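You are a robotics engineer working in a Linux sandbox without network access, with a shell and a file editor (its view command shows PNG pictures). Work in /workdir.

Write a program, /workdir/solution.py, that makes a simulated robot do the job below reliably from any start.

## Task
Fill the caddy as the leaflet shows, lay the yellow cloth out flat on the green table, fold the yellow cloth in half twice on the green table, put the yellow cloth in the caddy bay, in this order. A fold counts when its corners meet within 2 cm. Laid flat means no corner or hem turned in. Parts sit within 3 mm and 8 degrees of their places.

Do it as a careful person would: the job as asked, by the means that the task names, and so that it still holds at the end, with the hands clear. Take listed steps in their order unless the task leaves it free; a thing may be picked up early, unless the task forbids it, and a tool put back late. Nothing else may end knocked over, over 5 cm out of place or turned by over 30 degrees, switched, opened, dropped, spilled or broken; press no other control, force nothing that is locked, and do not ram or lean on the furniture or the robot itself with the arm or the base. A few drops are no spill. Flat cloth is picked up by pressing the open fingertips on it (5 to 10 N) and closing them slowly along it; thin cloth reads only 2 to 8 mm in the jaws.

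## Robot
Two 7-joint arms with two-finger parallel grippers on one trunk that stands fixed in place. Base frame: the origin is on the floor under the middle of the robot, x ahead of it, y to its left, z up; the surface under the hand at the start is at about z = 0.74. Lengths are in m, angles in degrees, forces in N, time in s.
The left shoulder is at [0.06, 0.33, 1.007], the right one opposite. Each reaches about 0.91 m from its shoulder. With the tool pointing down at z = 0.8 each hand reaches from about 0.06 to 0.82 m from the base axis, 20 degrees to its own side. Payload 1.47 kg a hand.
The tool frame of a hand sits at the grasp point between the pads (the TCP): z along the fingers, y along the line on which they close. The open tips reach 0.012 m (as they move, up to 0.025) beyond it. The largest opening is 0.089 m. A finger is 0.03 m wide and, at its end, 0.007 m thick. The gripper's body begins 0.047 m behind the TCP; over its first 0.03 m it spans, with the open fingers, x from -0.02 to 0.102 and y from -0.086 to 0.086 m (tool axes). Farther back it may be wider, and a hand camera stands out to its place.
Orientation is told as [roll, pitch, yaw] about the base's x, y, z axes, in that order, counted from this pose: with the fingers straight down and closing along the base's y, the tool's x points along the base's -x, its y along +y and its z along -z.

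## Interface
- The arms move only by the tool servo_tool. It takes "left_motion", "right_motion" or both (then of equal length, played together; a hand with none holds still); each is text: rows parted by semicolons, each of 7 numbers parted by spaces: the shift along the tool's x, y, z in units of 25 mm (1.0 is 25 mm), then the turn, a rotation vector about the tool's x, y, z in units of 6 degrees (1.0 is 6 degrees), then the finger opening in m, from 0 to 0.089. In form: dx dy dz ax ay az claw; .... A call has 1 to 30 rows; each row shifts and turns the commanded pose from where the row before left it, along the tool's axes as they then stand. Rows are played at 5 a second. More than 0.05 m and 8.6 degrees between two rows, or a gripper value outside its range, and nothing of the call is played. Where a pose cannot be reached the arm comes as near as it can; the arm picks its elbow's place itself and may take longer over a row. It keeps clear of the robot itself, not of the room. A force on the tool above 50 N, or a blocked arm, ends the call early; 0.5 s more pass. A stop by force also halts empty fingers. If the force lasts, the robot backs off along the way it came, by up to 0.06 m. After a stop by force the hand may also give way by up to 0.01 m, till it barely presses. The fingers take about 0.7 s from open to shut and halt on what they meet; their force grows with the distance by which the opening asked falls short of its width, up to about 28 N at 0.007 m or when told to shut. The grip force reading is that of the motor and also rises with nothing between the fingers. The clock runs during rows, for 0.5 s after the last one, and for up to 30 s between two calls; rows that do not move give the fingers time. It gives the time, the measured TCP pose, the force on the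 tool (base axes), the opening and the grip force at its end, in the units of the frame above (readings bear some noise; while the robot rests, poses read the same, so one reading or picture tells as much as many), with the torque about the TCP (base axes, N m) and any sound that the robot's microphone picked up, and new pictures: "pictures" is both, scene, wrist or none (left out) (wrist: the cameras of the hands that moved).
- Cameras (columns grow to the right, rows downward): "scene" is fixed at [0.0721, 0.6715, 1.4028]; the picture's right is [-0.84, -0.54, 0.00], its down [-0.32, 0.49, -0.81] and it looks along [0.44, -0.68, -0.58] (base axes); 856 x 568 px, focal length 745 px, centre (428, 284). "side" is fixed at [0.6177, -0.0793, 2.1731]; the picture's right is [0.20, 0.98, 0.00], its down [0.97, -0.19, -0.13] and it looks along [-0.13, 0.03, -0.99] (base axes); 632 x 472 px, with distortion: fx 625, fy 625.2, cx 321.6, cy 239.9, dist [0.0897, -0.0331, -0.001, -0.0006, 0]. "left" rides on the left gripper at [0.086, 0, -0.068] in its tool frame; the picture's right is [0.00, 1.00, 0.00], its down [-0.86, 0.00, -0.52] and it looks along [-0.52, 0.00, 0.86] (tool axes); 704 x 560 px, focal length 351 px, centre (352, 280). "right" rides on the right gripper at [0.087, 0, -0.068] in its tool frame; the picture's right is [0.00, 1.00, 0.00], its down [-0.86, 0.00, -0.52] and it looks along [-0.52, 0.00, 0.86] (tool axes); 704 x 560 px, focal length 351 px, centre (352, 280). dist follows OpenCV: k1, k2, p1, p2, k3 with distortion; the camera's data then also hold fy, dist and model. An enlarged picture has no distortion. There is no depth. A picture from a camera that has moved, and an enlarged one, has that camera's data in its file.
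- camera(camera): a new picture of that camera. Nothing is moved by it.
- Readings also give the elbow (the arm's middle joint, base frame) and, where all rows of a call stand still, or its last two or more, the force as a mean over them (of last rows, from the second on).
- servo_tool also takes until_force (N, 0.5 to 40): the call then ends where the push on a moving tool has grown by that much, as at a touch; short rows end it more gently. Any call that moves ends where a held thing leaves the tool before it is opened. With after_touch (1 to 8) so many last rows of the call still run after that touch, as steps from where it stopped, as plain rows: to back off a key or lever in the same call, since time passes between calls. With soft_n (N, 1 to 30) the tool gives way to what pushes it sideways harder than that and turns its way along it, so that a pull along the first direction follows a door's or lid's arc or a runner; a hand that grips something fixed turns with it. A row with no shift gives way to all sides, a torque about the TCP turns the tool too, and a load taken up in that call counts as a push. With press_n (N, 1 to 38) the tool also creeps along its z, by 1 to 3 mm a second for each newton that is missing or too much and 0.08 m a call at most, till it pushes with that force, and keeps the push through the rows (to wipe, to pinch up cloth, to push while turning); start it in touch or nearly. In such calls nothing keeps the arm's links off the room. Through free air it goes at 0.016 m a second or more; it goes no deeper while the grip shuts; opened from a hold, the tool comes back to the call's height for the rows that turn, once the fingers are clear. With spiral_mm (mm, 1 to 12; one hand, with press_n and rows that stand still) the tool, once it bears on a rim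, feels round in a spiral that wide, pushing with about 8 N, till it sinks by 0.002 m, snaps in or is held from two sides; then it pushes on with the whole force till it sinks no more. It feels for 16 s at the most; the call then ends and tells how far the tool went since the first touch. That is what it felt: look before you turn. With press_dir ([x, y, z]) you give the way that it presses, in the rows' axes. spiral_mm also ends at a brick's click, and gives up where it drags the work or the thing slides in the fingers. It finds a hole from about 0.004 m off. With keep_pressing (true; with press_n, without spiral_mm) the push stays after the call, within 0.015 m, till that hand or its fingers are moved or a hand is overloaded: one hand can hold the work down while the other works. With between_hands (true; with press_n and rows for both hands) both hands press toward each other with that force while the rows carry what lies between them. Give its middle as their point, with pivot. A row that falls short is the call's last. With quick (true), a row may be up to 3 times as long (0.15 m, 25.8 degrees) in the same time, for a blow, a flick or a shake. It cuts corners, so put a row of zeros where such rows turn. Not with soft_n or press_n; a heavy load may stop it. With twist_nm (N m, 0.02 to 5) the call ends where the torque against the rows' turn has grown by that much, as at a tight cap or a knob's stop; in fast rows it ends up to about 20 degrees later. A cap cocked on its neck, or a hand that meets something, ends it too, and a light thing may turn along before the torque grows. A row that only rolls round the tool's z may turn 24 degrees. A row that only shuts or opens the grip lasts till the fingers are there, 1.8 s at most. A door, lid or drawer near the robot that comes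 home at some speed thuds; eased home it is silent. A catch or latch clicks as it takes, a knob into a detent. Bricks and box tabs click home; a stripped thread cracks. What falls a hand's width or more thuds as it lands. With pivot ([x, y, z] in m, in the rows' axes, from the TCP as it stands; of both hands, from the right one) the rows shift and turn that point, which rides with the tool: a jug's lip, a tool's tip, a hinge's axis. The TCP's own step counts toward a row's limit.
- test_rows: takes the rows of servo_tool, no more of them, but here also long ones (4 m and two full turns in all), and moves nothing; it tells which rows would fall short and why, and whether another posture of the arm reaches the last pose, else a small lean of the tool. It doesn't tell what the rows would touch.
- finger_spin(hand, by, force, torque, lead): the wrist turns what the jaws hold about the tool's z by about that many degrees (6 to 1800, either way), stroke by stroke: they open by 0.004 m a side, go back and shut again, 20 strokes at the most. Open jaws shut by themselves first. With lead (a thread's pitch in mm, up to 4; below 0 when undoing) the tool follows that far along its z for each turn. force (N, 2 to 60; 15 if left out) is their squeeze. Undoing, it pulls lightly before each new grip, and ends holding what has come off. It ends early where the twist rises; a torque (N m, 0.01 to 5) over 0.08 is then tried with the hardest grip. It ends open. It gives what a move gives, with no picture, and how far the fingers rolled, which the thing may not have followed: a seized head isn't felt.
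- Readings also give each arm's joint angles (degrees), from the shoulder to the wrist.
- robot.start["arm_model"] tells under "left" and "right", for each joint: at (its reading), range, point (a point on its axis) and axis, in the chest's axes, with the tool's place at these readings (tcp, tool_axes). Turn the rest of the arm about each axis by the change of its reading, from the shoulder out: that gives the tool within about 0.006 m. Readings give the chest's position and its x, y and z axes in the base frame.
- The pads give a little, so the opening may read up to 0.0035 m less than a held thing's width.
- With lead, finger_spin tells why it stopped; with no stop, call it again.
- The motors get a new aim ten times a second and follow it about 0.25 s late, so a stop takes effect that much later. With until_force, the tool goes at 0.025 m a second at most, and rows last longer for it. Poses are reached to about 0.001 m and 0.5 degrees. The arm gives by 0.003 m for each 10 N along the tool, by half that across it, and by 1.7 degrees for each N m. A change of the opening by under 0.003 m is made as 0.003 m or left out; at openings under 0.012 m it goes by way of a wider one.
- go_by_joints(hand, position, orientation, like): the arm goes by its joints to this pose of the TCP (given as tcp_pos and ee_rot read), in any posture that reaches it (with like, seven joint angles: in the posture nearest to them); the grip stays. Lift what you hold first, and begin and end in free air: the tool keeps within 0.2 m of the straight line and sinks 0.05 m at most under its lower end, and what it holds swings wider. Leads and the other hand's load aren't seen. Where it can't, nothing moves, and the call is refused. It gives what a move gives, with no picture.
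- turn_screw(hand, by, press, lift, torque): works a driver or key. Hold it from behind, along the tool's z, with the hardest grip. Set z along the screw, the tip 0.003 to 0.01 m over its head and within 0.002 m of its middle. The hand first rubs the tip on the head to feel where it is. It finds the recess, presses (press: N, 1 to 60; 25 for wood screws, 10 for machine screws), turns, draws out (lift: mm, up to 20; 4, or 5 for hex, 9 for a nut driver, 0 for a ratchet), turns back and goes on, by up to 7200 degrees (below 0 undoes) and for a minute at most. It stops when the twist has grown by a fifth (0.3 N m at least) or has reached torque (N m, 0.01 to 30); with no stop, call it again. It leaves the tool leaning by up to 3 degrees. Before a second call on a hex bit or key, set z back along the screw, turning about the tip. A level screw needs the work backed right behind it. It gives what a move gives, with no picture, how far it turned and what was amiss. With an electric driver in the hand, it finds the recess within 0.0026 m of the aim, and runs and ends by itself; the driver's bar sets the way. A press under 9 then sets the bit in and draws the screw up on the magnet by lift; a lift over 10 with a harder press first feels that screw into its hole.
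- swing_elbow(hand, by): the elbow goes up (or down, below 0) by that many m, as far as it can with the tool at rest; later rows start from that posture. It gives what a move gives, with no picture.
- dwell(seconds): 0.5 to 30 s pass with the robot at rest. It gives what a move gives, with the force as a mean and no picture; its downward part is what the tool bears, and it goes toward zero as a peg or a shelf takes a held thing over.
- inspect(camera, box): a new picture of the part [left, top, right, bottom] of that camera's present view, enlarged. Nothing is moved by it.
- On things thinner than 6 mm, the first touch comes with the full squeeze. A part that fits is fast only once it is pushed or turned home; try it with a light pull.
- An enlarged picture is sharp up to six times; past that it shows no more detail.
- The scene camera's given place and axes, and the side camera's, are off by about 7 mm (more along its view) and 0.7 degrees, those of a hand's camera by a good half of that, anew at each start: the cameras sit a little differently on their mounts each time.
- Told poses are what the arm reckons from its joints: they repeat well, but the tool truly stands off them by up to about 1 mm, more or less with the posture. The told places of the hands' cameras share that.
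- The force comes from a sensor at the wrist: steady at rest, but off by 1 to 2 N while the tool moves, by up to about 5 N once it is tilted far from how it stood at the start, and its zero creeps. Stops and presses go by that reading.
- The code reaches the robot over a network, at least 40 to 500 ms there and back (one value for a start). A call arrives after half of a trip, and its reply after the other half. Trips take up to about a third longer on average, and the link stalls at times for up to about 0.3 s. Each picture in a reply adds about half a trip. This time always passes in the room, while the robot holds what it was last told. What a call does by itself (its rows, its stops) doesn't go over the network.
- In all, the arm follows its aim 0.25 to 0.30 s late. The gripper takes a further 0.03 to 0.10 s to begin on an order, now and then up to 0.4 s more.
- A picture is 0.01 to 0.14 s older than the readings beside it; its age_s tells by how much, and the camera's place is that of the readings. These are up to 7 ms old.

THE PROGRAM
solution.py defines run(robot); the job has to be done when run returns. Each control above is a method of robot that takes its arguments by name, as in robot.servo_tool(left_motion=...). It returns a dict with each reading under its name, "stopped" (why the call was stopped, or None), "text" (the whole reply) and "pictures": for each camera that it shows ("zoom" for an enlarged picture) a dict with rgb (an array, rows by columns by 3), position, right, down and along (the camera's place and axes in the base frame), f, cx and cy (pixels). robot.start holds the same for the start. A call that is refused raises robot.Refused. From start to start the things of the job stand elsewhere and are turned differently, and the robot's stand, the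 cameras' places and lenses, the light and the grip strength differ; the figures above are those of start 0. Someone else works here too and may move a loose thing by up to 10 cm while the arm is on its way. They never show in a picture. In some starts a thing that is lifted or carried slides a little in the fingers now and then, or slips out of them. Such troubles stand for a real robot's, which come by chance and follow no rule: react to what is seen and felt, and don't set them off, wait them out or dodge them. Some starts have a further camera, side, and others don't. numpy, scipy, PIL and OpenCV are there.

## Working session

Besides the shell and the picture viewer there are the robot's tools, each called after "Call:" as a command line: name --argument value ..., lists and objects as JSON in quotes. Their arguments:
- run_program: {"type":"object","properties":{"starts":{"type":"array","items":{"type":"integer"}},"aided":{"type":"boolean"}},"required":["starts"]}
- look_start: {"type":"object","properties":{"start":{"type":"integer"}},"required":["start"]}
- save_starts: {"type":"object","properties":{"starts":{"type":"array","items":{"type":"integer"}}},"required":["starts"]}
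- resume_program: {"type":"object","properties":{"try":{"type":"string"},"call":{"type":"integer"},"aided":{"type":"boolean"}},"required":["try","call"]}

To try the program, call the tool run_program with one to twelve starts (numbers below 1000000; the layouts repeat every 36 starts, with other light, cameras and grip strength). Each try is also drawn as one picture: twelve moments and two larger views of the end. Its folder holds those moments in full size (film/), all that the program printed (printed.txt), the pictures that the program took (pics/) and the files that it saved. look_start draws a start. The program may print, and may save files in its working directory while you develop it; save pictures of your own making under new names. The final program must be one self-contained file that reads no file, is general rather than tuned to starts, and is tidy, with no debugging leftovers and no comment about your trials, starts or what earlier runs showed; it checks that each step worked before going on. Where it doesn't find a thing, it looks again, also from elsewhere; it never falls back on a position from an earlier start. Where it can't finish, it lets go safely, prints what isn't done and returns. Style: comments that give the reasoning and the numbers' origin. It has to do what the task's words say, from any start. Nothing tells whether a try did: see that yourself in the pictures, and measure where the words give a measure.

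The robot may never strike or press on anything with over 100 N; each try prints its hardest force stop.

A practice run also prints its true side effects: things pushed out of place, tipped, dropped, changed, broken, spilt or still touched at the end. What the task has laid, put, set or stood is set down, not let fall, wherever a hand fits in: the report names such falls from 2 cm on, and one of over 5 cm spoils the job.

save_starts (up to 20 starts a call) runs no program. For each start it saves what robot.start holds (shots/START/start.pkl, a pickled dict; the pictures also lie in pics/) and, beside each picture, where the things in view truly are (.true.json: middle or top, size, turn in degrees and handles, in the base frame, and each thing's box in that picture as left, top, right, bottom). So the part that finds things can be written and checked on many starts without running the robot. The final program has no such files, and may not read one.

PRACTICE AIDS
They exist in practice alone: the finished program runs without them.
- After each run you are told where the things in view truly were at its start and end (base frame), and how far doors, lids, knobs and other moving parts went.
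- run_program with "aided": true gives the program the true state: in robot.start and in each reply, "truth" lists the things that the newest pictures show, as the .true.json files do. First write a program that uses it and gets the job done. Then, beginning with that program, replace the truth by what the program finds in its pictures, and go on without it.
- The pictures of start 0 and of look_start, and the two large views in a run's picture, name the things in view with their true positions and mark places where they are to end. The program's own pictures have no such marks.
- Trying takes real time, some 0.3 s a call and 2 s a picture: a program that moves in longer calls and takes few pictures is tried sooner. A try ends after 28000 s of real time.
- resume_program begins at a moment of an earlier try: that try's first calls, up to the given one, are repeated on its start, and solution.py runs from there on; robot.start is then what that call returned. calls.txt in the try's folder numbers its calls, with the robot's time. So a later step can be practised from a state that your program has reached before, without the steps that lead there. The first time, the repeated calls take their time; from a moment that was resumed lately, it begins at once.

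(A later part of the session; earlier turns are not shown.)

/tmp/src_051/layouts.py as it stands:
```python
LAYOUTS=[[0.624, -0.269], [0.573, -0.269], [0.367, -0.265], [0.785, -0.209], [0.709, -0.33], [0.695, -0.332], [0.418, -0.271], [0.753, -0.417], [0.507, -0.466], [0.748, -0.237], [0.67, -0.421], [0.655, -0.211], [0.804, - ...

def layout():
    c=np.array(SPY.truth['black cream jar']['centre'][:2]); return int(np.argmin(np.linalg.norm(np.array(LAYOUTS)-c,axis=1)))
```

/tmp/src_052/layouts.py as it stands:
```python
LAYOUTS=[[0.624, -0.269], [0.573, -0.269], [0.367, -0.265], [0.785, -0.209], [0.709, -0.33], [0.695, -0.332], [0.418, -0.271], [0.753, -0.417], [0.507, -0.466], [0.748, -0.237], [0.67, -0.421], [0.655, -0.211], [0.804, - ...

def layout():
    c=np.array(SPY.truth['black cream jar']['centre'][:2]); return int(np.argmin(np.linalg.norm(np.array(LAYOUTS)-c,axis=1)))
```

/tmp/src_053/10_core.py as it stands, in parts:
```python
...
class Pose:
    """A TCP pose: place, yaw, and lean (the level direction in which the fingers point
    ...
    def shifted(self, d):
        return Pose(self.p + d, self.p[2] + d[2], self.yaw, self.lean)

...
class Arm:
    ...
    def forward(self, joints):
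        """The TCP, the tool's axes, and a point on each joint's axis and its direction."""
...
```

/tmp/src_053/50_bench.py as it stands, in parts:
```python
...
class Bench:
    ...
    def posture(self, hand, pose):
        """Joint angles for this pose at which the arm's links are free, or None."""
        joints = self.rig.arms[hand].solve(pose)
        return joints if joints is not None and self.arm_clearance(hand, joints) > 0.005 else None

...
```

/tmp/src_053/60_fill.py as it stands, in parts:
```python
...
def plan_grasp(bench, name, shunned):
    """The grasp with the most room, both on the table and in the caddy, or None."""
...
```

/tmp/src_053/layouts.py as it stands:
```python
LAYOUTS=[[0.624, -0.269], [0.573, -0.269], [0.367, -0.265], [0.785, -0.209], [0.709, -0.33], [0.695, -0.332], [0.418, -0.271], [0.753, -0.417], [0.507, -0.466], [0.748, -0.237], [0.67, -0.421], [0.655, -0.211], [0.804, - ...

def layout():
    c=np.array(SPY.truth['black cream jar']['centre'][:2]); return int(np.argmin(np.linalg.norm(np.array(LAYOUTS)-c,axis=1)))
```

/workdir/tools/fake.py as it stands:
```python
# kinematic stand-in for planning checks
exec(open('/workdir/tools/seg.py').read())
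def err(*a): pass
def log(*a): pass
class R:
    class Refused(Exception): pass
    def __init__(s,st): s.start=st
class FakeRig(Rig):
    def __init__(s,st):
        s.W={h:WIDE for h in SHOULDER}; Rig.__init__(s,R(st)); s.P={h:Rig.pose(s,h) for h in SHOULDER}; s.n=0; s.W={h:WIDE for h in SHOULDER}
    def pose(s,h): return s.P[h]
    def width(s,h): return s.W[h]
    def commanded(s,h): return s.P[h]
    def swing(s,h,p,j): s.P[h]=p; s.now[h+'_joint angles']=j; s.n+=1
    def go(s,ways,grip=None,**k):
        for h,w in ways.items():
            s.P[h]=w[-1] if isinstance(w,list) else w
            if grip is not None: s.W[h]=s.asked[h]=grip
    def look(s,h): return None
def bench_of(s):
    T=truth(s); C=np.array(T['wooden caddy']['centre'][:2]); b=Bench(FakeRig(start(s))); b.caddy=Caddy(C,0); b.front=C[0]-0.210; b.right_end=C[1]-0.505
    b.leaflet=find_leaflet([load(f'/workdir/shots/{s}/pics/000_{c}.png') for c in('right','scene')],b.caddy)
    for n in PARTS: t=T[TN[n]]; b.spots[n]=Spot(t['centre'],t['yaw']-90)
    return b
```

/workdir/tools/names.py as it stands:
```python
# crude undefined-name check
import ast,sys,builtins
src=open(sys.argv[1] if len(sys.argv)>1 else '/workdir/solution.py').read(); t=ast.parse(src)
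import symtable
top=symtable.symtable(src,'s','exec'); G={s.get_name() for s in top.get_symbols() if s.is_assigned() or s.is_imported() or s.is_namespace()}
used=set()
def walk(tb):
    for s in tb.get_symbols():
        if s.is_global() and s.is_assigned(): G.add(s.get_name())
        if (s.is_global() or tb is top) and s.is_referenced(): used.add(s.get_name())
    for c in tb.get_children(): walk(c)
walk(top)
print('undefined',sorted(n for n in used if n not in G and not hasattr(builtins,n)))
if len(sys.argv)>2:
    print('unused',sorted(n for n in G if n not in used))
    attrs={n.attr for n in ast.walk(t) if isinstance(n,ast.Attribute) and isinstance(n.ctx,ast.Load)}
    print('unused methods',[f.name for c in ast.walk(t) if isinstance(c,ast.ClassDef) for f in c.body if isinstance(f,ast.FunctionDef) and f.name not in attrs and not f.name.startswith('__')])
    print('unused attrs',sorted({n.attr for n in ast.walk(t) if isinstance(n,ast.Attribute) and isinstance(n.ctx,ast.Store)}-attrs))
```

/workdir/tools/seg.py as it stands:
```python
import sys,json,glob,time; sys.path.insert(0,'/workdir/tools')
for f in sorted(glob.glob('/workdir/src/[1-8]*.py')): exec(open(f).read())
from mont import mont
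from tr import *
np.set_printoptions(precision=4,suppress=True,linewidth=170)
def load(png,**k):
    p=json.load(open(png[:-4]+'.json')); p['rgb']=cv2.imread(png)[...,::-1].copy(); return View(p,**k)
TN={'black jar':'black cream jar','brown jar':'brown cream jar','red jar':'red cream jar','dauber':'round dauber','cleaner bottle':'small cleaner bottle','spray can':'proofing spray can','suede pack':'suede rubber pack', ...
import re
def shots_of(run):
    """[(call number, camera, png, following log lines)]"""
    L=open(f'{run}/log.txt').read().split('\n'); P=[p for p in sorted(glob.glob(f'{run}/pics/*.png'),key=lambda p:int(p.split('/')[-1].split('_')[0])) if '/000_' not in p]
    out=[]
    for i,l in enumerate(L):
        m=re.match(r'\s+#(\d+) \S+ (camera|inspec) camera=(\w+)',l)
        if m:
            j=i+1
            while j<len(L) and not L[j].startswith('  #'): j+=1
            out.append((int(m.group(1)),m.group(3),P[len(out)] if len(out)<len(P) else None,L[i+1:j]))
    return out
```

View /workdir/v/a.png

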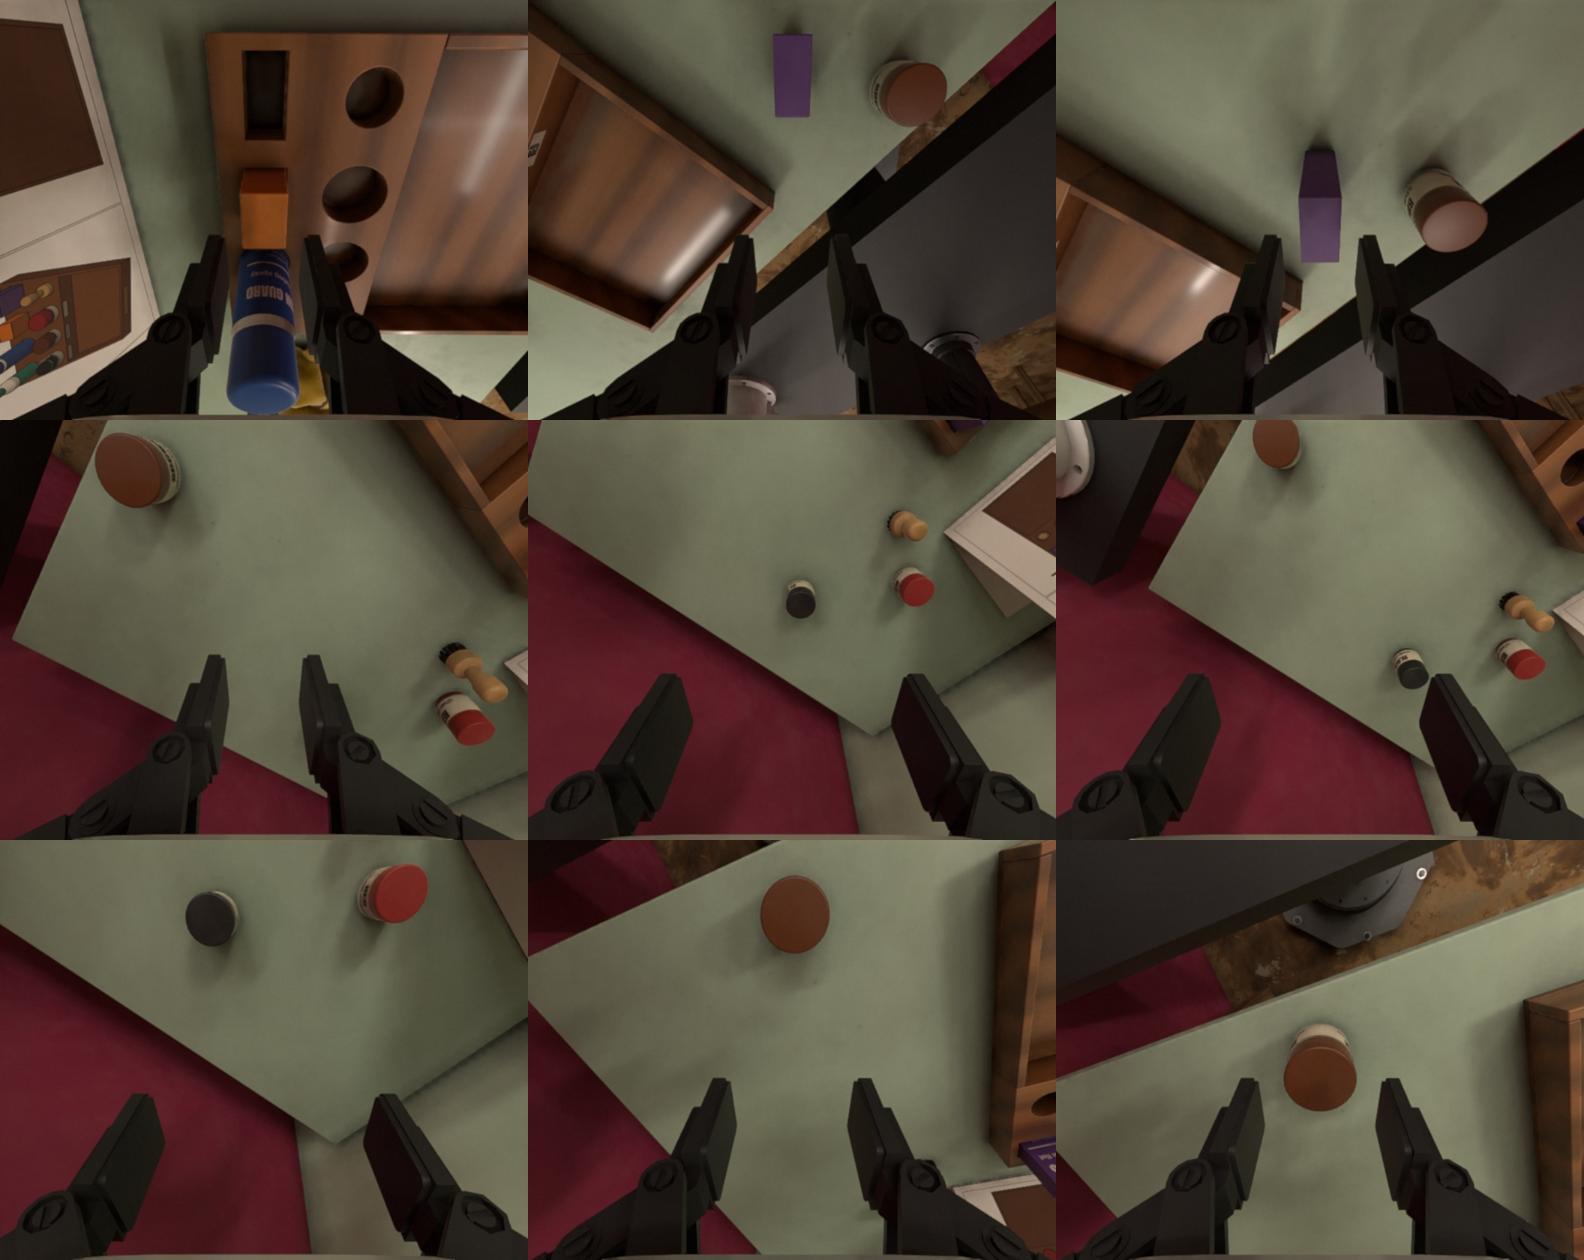

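```bash
cd /workdir; echo "runs with fills:"; grep -l "^DONE " runs/*/log.txt | sed 's/runs.//; s/_start.*//' | uniq -c | tr '\n' ';'; echo; grep -H "^TROUBLE \(black\|brown\|red\|dauber\|cleaner\|spray\|suede\|lace\)" runs/*/log.txt | sed "s/; the commanded.*one//; s/{'name.*'centre'/centre/" | cut -c1-260 | head -70; grep -h "jar:\|pack:\|can:\|bottle:\|dauber:" runs/053*/printed.txt | cut -c1-150 | grep -v "not found"
```

```text
runs with fills:
      1 009;      3 011;     12 012;     12 013;     12 051;
runs/009_start31/log.txt:TROUBLE suede pack the hand fell short
runs/009_start31/log.txt:TROUBLE suede pack not found
runs/009_start31/log.txt:TROUBLE suede pack not found
runs/009_start31/log.txt:TROUBLE suede pack not found
runs/009_start31/log.txt:TROUBLE lace pack the hand fell short
runs/009_start31/log.txt:TROUBLE lace pack the hand fell short
runs/009_start31/log.txt:TROUBLE lace pack the hand fell short
runs/009_start31/log.txt:TROUBLE lace pack the hand fell short
runs/009_start31/log.txt:TROUBLE black jar the part is not where it was
runs/009_start31/log.txt:TROUBLE black jar the part is not where it was
runs/009_start31/log.txt:TROUBLE black jar the part is not where it was
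runs/009_start31/log.txt:TROUBLE black jar the part is not where it was
runs/009_start31/log.txt:TROUBLE brown jar the hand fell short
runs/009_start31/log.txt:TROUBLE brown jar the hand fell short
runs/009_start31/log.txt:TROUBLE brown jar the hand fell short
runs/009_start31/log.txt:TROUBLE brown jar the hand fell short
runs/009_start31/log.txt:TROUBLE red jar the hand fell short
runs/009_start31/log.txt:TROUBLE red jar the hand fell short
runs/009_start31/log.txt:TROUBLE red jar the hand fell short
runs/009_start31/log.txt:TROUBLE red jar the hand fell short
runs/009_start31/log.txt:TROUBLE dauber the hand fell short
runs/009_start31/log.txt:TROUBLE dauber not found
runs/009_start31/log.txt:TROUBLE dauber not found
runs/009_start31/log.txt:TROUBLE dauber not found
runs/011_start1/log.txt:TROUBLE black jar the part is not where it was
runs/011_start1/log.txt:TROUBLE black jar the part is not where it was
runs/011_start1/log.txt:TROUBLE red jar the part is not where it was
runs/011_start1/log.txt:TROUBLE red jar not found
runs/011_start12/log.txt:TROUBLE lace pack the part is not where it was
runs/011_start12/log.txt:TROUBLE lace pack not found
runs/011_start12/log.txt:TROUBLE black jar the part is not where it was
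runs/011_start12/log.txt:TROUBLE black jar not found
runs/011_start12/log.txt:TROUBLE brown jar the fingers did not get down beside the part
runs/011_start12/log.txt:TROUBLE red jar the part is not where it was
runs/011_start12/log.txt:TROUBLE red jar the part is not where it was
runs/011_start31/log.txt:TROUBLE suede pack the part is not where it was
runs/011_start31/log.txt:TROUBLE suede pack the part is not where it was
runs/011_start31/log.txt:TROUBLE red jar the part is not where it was
runs/011_start31/log.txt:TROUBLE red jar the part is not where it was
runs/011_start31/log.txt:TROUBLE dauber the part is not where it was
runs/011_start31/log.txt:TROUBLE dauber the part is not where it was
runs/011_start32/log.txt:TROUBLE cleaner bottle not found
runs/011_start32/log.txt:TROUBLE cleaner bottle not found
runs/011_start32/log.txt:TROUBLE spray can not found
runs/011_start32/log.txt:TROUBLE spray can not found
runs/011_start32/log.txt:TROUBLE suede pack not found
runs/011_start32/log.txt:TROUBLE suede pack not found
runs/011_start32/log.txt:TROUBLE lace pack not found
runs/011_start32/log.txt:TROUBLE lace pack not found
runs/011_start32/log.txt:TROUBLE black jar not found
runs/011_start32/log.txt:TROUBLE black jar not found
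runs/011_start32/log.txt:TROUBLE brown jar not found
runs/011_start32/log.txt:TROUBLE brown jar not found
runs/011_start32/log.txt:TROUBLE red jar not found
runs/011_start32/log.txt:TROUBLE red jar not found
runs/011_start32/log.txt:TROUBLE dauber not found
runs/011_start32/log.txt:TROUBLE dauber not found
runs/012_start2/log.txt:TROUBLE spray can not found centre: [0.64, -0.188, 0.801], 'size': [0.038, 0.038, 0.122], 'yaw': 159.0, 'tilt': 0, 'foot_top_z': [0.74, 0.862]}
runs/012_start2/log.txt:TROUBLE lace pack the part is not where it was centre: [0.477, -0.281, 0.776], 'size': [0.044, 0.022, 0.072], 'yaw': 92.0, 'tilt': 0, 'foot_top_z': [0.74, 0.812]}
runs/012_start2/log.txt:TROUBLE brown jar the part has been moved centre: [0.514, -0.305, 0.765], 'size': [0.041, 0.041, 0.05], 'yaw': 97.0, 'tilt': 0, 'foot_top_z': [0.74, 0.79]}
runs/012_start2/log.txt:TROUBLE brown jar the part has been moved centre: [0.514, -0.305, 0.765], 'size': [0.041, 0.041, 0.05], 'yaw': 97.0, 'tilt': 0, 'foot_top_z': [0.74, 0.79]}
runs/012_start2/log.txt:TROUBLE brown jar the part has been moved centre: [0.514, -0.305, 0.765], 'size': [0.041, 0.041, 0.05], 'yaw': 97.0, 'tilt': 0, 'foot_top_z': [0.74, 0.79]}
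runs/012_start2/log.txt:TROUBLE brown jar the part has been moved centre: [0.514, -0.305, 0.765], 'size': [0.041, 0.041, 0.05], 'yaw': 97.0, 'tilt': 0, 'foot_top_z': [0.74, 0.79]}
runs/012_start20/log.txt:TROUBLE suede pack not found centre: [0.37, -0.326, 0.77], 'size': [0.038, 0.026, 0.06], 'yaw': 30.0, 'tilt': 0, 'foot_top_z': [0.74, 0.8]}
runs/012_start22/log.txt:TROUBLE black jar stopped in row 2 (right hand): the held thing left the tool centre: [0.581, -0.492, 0.765], 'size': [0.041, 0.041, 0.05], 'yaw': -152.0, 'tilt': 0, 'foot_top_z': [0.74, 0.79]}
runs/012_start22/log.txt:TROUBLE brown jar the part has been moved centre: [0.725, -0.497, 0.765], 'size': [0.041, 0.041, 0.05], 'yaw': 105.0, 'tilt': 0, 'foot_top_z': [0.74, 0.79]}
runs/012_start22/log.txt:TROUBLE brown jar the part has been moved centre: [0.725, -0.497, 0.765], 'size': [0.041, 0.041, 0.05], 'yaw': 105.0, 'tilt': 0, 'foot_top_z': [0.74, 0.79]}
runs/012_start22/log.txt:TROUBLE brown jar the part has been moved centre: [0.725, -0.497, 0.765], 'size': [0.041, 0.041, 0.05], 'yaw': 105.0, 'tilt': 0, 'foot_top_z': [0.74, 0.79]}
runs/012_start22/log.txt:TROUBLE brown jar the part has been moved centre: [0.725, -0.497, 0.765], 'size': [0.041, 0.041, 0.05], 'yaw': 105.0, 'tilt': 0, 'foot_top_z': [0.74, 0.79]}
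runs/012_start26/log.txt:TROUBLE brown jar the part has been moved centre: [0.46, -0.204, 0.765], 'size': [0.041, 0.041, 0.05], 'yaw': -89.0, 'tilt': 0, 'foot_top_z': [0.74, 0.79]}
 174 s: lace pack: stopped (right hand): the held thing left the tool; the commanded pose is now the measured one
 337 s: brown jar: stopped in row 2 (right hand): the arm was blocked (forearm on something outside); the commanded pose is now the measured one
```

```bash
cd /workdir; grep -H "^TROUBLE \(black\|brown\|red\|dauber\|cleaner\|spray\|suede\|lace\)" runs/01[23]*/log.txt runs/051*/log.txt | grep "left the\|slid\|slipped" | sed "s/; the commanded.*one//; s/{'name.*'centre'/centre/" | cut -c1-260; grep -B8 "^TROUBLE red jar stopped" runs/051_start39/log.txt | sed 's/position=.*like=[^]]*\]//' | cut -c1-200;  grep -B8 "^TROUBLE suede pack stopped" runs/051_start58/log.txt | sed 's/position=.*like=[^]]*\]//' | cut -c1-200; cat runs/051_start39/printed.txt
cat > /tmp/jar.py <<'E'
exec(open('/workdir/tools/fake.py').read())
b=bench_of(1)
for n in ('cleaner bottle','spray can','suede pack','black jar','lace pack'): b.stowed.add(n); del b.spots[n]
b.rig.P['right']=Pose((0.3,-0.2),0.9,-20-360*0)
for yaw in (-20,-200):
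  for sh in ([],):
    b.rig.P['right']=Pose((0.3,-0.2),0.9,yaw)
    g=plan_grasp(b,'brown jar',sh); print(g.slant,g.take_yaw,g.put_yaw,g.bite)
    for up in (0,0.03,0.07,0.1):
        p=g.pose(b.spots['brown jar'],g.take_yaw).shifted((0,0,up)); j=b.posture('right',p); print(up,j, None if j is None else b.rig.arms['right'].forward(j)[2][3:6].ravel())
print(b.rig.arms['right'].range.T)
E
python3 /tmp/jar.py
```

```text
runs/012_start22/log.txt:TROUBLE black jar stopped in row 2 (right hand): the held thing left the tool centre: [0.581, -0.492, 0.765], 'size': [0.041, 0.041, 0.05], 'yaw': -152.0, 'tilt': 0, 'foot_top_z': [0.74, 0.79]}
runs/051_start39/log.txt:TROUBLE red jar stopped in row 1 (right hand): the held thing left the tool centre: [0.454, -0.28, 0.765], 'size': [0.041, 0.041, 0.05], 'yaw': 30.0, 'tilt': 0, 'foot_top_z': [0.74, 0.79]}
runs/051_start58/log.txt:TROUBLE suede pack stopped in row 4 (right hand): the held thing left the tool centre: [0.604, -0.695, 0.77], 'size': [0.038, 0.026, 0.06], 'yaw': -98.0, 'tilt': 0, 'foot_top_z': [0.74, 0.8]}
PLAN red jar 0 0.0240 0 -140.0000 -100.0898
  #132 222.8 go_by_ hand=right  r n1 p[0.4543, -0.2796, 0.8332] r[0.0, 0.0, -139.9] F[0.0, 0.2, 0.0] w0.0533 g0 j7=-33 e[ 0.11 -0.32  1.3 ]
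  #133 222.8 camera camera=right
   hover red jar 0.90 (-0.3,0.6)
  #134 226.1 servo_ until_force=4 r n9 p[0.4548, -0.2794, 0.7894] r[0.0, 0.2, -139.9] F[0.1, 0.4, 0.1] w0.0533 g0 j7=-32 e[ 0.14 -0.32  1.29]
  #135 228.1 servo_  r n1 p[0.4544, -0.2794, 0.7894] r[0.1, 0.2, -139.9] F[-0.2, 0.4, -0.3] w0.0409 g26 j7=-32 e[ 0.14 -0.32  1.29]
  #136 229.8 servo_  r n4 p[0.4547, -0.2797, 0.8202] r[0.1, 0.2, -139.9] F[-0.3, 0.6, 0.4] w0.0325 g1 j7=-33 e[ 0.12 -0.32  1.3 ]
  #137 230.4 servo_  r n1 p[0.4546, -0.2798, 0.8193] r[0.1, 0.2, -139.9] F[0.3, 0.3, 0.1] w0.0000 g22 j7=-33 e[ 0.12 -0.32  1.3 ] STOP stopped in row 1 (right hand): the held thing left the tool; the 
TROUBLE red jar stopped in row 1 (right hand): the held thing left the tool; the commanded pose is now the measured one {'name': 'red cream jar', 'centre': [0.454, -0.28, 0.765], 'size': [0.041, 0.041
  #74 99.4 camera camera=right
PLAN suede pack 0 0.0260 0 -97.3865 -270.0464
  #75 100.7 go_by_ hand=right  r n1 p[0.6029, -0.694, 0.8449] r[-0.1, -0.1, -97.7] F[-0.1, 0.4, -0.2] w0.0379 g0 j7=-117 e[ 0.26 -0.46  1.18]
  #76 100.7 camera camera=right
   hover suede pack 0.98 (1.0,0.5,0.4)
  #77 103.5 servo_ until_force=4 r n10 p[0.6038, -0.6935, 0.7981] r[0.0, 0.0, -97.6] F[0.0, 0.0, 0.1] w0.0379 g0 j7=-117 e[ 0.27 -0.47  1.17]
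  #78 104.8 servo_  r n1 p[0.604, -0.6936, 0.7985] r[0.0, 0.0, -97.6] F[0.0, -0.1, 0.6] w0.0260 g28 j7=-117 e[ 0.27 -0.47  1.17]
  #79 106.5 servo_  r n4 p[0.6038, -0.6935, 0.8289] r[0.0, 0.0, -97.6] F[-0.2, -0.1, 0.1] w0.0000 g22 j7=-116 e[ 0.26 -0.46  1.18] STOP stopped in row 4 (right hand): the held thing left the tool; the
TROUBLE suede pack stopped in row 4 (right hand): the held thing left the tool; the commanded pose is now the measured one {'name': 'suede rubber pack', 'centre': [0.604, -0.695, 0.77], 'size': [0.038
V1 ! red jar stopped in row 1 (right hand): the held thing left the tool; the commanded pose is now the measured one filled 279 22 42 53 88 s98 i99 F1 4/6 (5) w2.8 F2 15 (4) M10 t-0.4 w5.3 BAY 21 (15) M12 t0.1 ['the spray can is not in the caddy: it does not show in its hole'] DONE 762
10 -1.0 -140.0 0.024
0 [  33.9199  -14.1009    0.      164.1255    9.1782   38.5546 -152.6816] [ 0.043  -0.3415  1.3042  0.2407 -0.2085  1.0462  0.2407 -0.2085  1.0462]
0.03 [  33.4644  -20.3495    0.      162.7854    7.8399   46.0969 -151.3871] [ 0.016  -0.3591  1.3002  0.2414 -0.2101  1.0759  0.2414 -0.2101  1.0759]
0.07 [  33.0496  -27.031     0.      159.8815    6.7658   55.6419 -150.1763] [-0.0124 -0.3772  1.2921  0.2422 -0.2115  1.1159  0.2422 -0.2115  1.1159]
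0.1 None None
20 -271.0 -140.0 0.024
0 [ 47.123   -8.5846   0.     158.3444 -18.2263  46.8689 152.5825] [ 0.0656 -0.3241  1.3048  0.2284 -0.1486  1.0479  0.2284 -0.1486  1.0479]
0.03 [ 47.7717 -14.2383   0.     157.2305 -16.3036  53.4467 150.4293] [ 0.0458 -0.3457  1.3041  0.2259 -0.1472  1.0772  0.2259 -0.1472  1.0772]
0.07 [ 48.4388 -20.4768   0.     154.6642 -14.582   62.0493 148.1518] [ 0.0246 -0.3699  1.3001  0.2234 -0.1458  1.1169  0.2234 -0.1458  1.1169]
0.1 [ 48.8418 -24.1045   0.     152.0522 -13.742   68.1719 146.7898] [ 0.0128 -0.3841  1.2961  0.2219 -0.1448  1.1466  0.2219 -0.1448  1.1466]
[[-175. -116. -175.   -3. -175.  -95. -175.]
 [ 175.  118.  175.  181.  175.  178.  175.]]
```

```bash
cd /workdir; ls; ls src tools; wc -l src/*.py; cat tools/final.sh tools/build.sh
```

```text
exp1.py
exp2.py
exp3.py
exp4.py
exp5.py
exp6.py
exp7.py
exp8.py
lib0.py
log.txt
pics
runs
shots
solution.py
src
start0
tools
v
src:
10_core.py
20_see.py
30_caddy.py
40_parts.py
50_bench.py
60_fill.py
70_cloth.py
80_handle.py
85_fold.py
88_job.py
dbg.py
layouts.py

tools:
build.sh
cl.py
endgap.py
f2an.py
fake.py
final.sh
flaws.py
gapan.py
gather.py
grid.py
kview.py
last.sh
mont.py
names.py
resume.py
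rows.py
see.sh
seg.py
sq.py
tab.py
tops.py
tr.py
tview.py
   336 src/10_core.py
    50 src/20_see.py
   160 src/30_caddy.py
   204 src/40_parts.py
   148 src/50_bench.py
   352 src/60_fill.py
   124 src/70_cloth.py
   526 src/80_handle.py
   336 src/85_fold.py
    75 src/88_job.py
    93 src/dbg.py
     4 src/layouts.py
  2408 total
#!/bin/bash
cd /workdir; cat src/[1-8]*.py | grep -v '#D$' > $1; python3 tools/names.py $1 x
#!/bin/bash
cd /workdir; cat src/[1-8]*.py src/dbg.py src/layouts.py $1 > solution.py; python3 -c "import ast;ast.parse(open('solution.py').read())"
```

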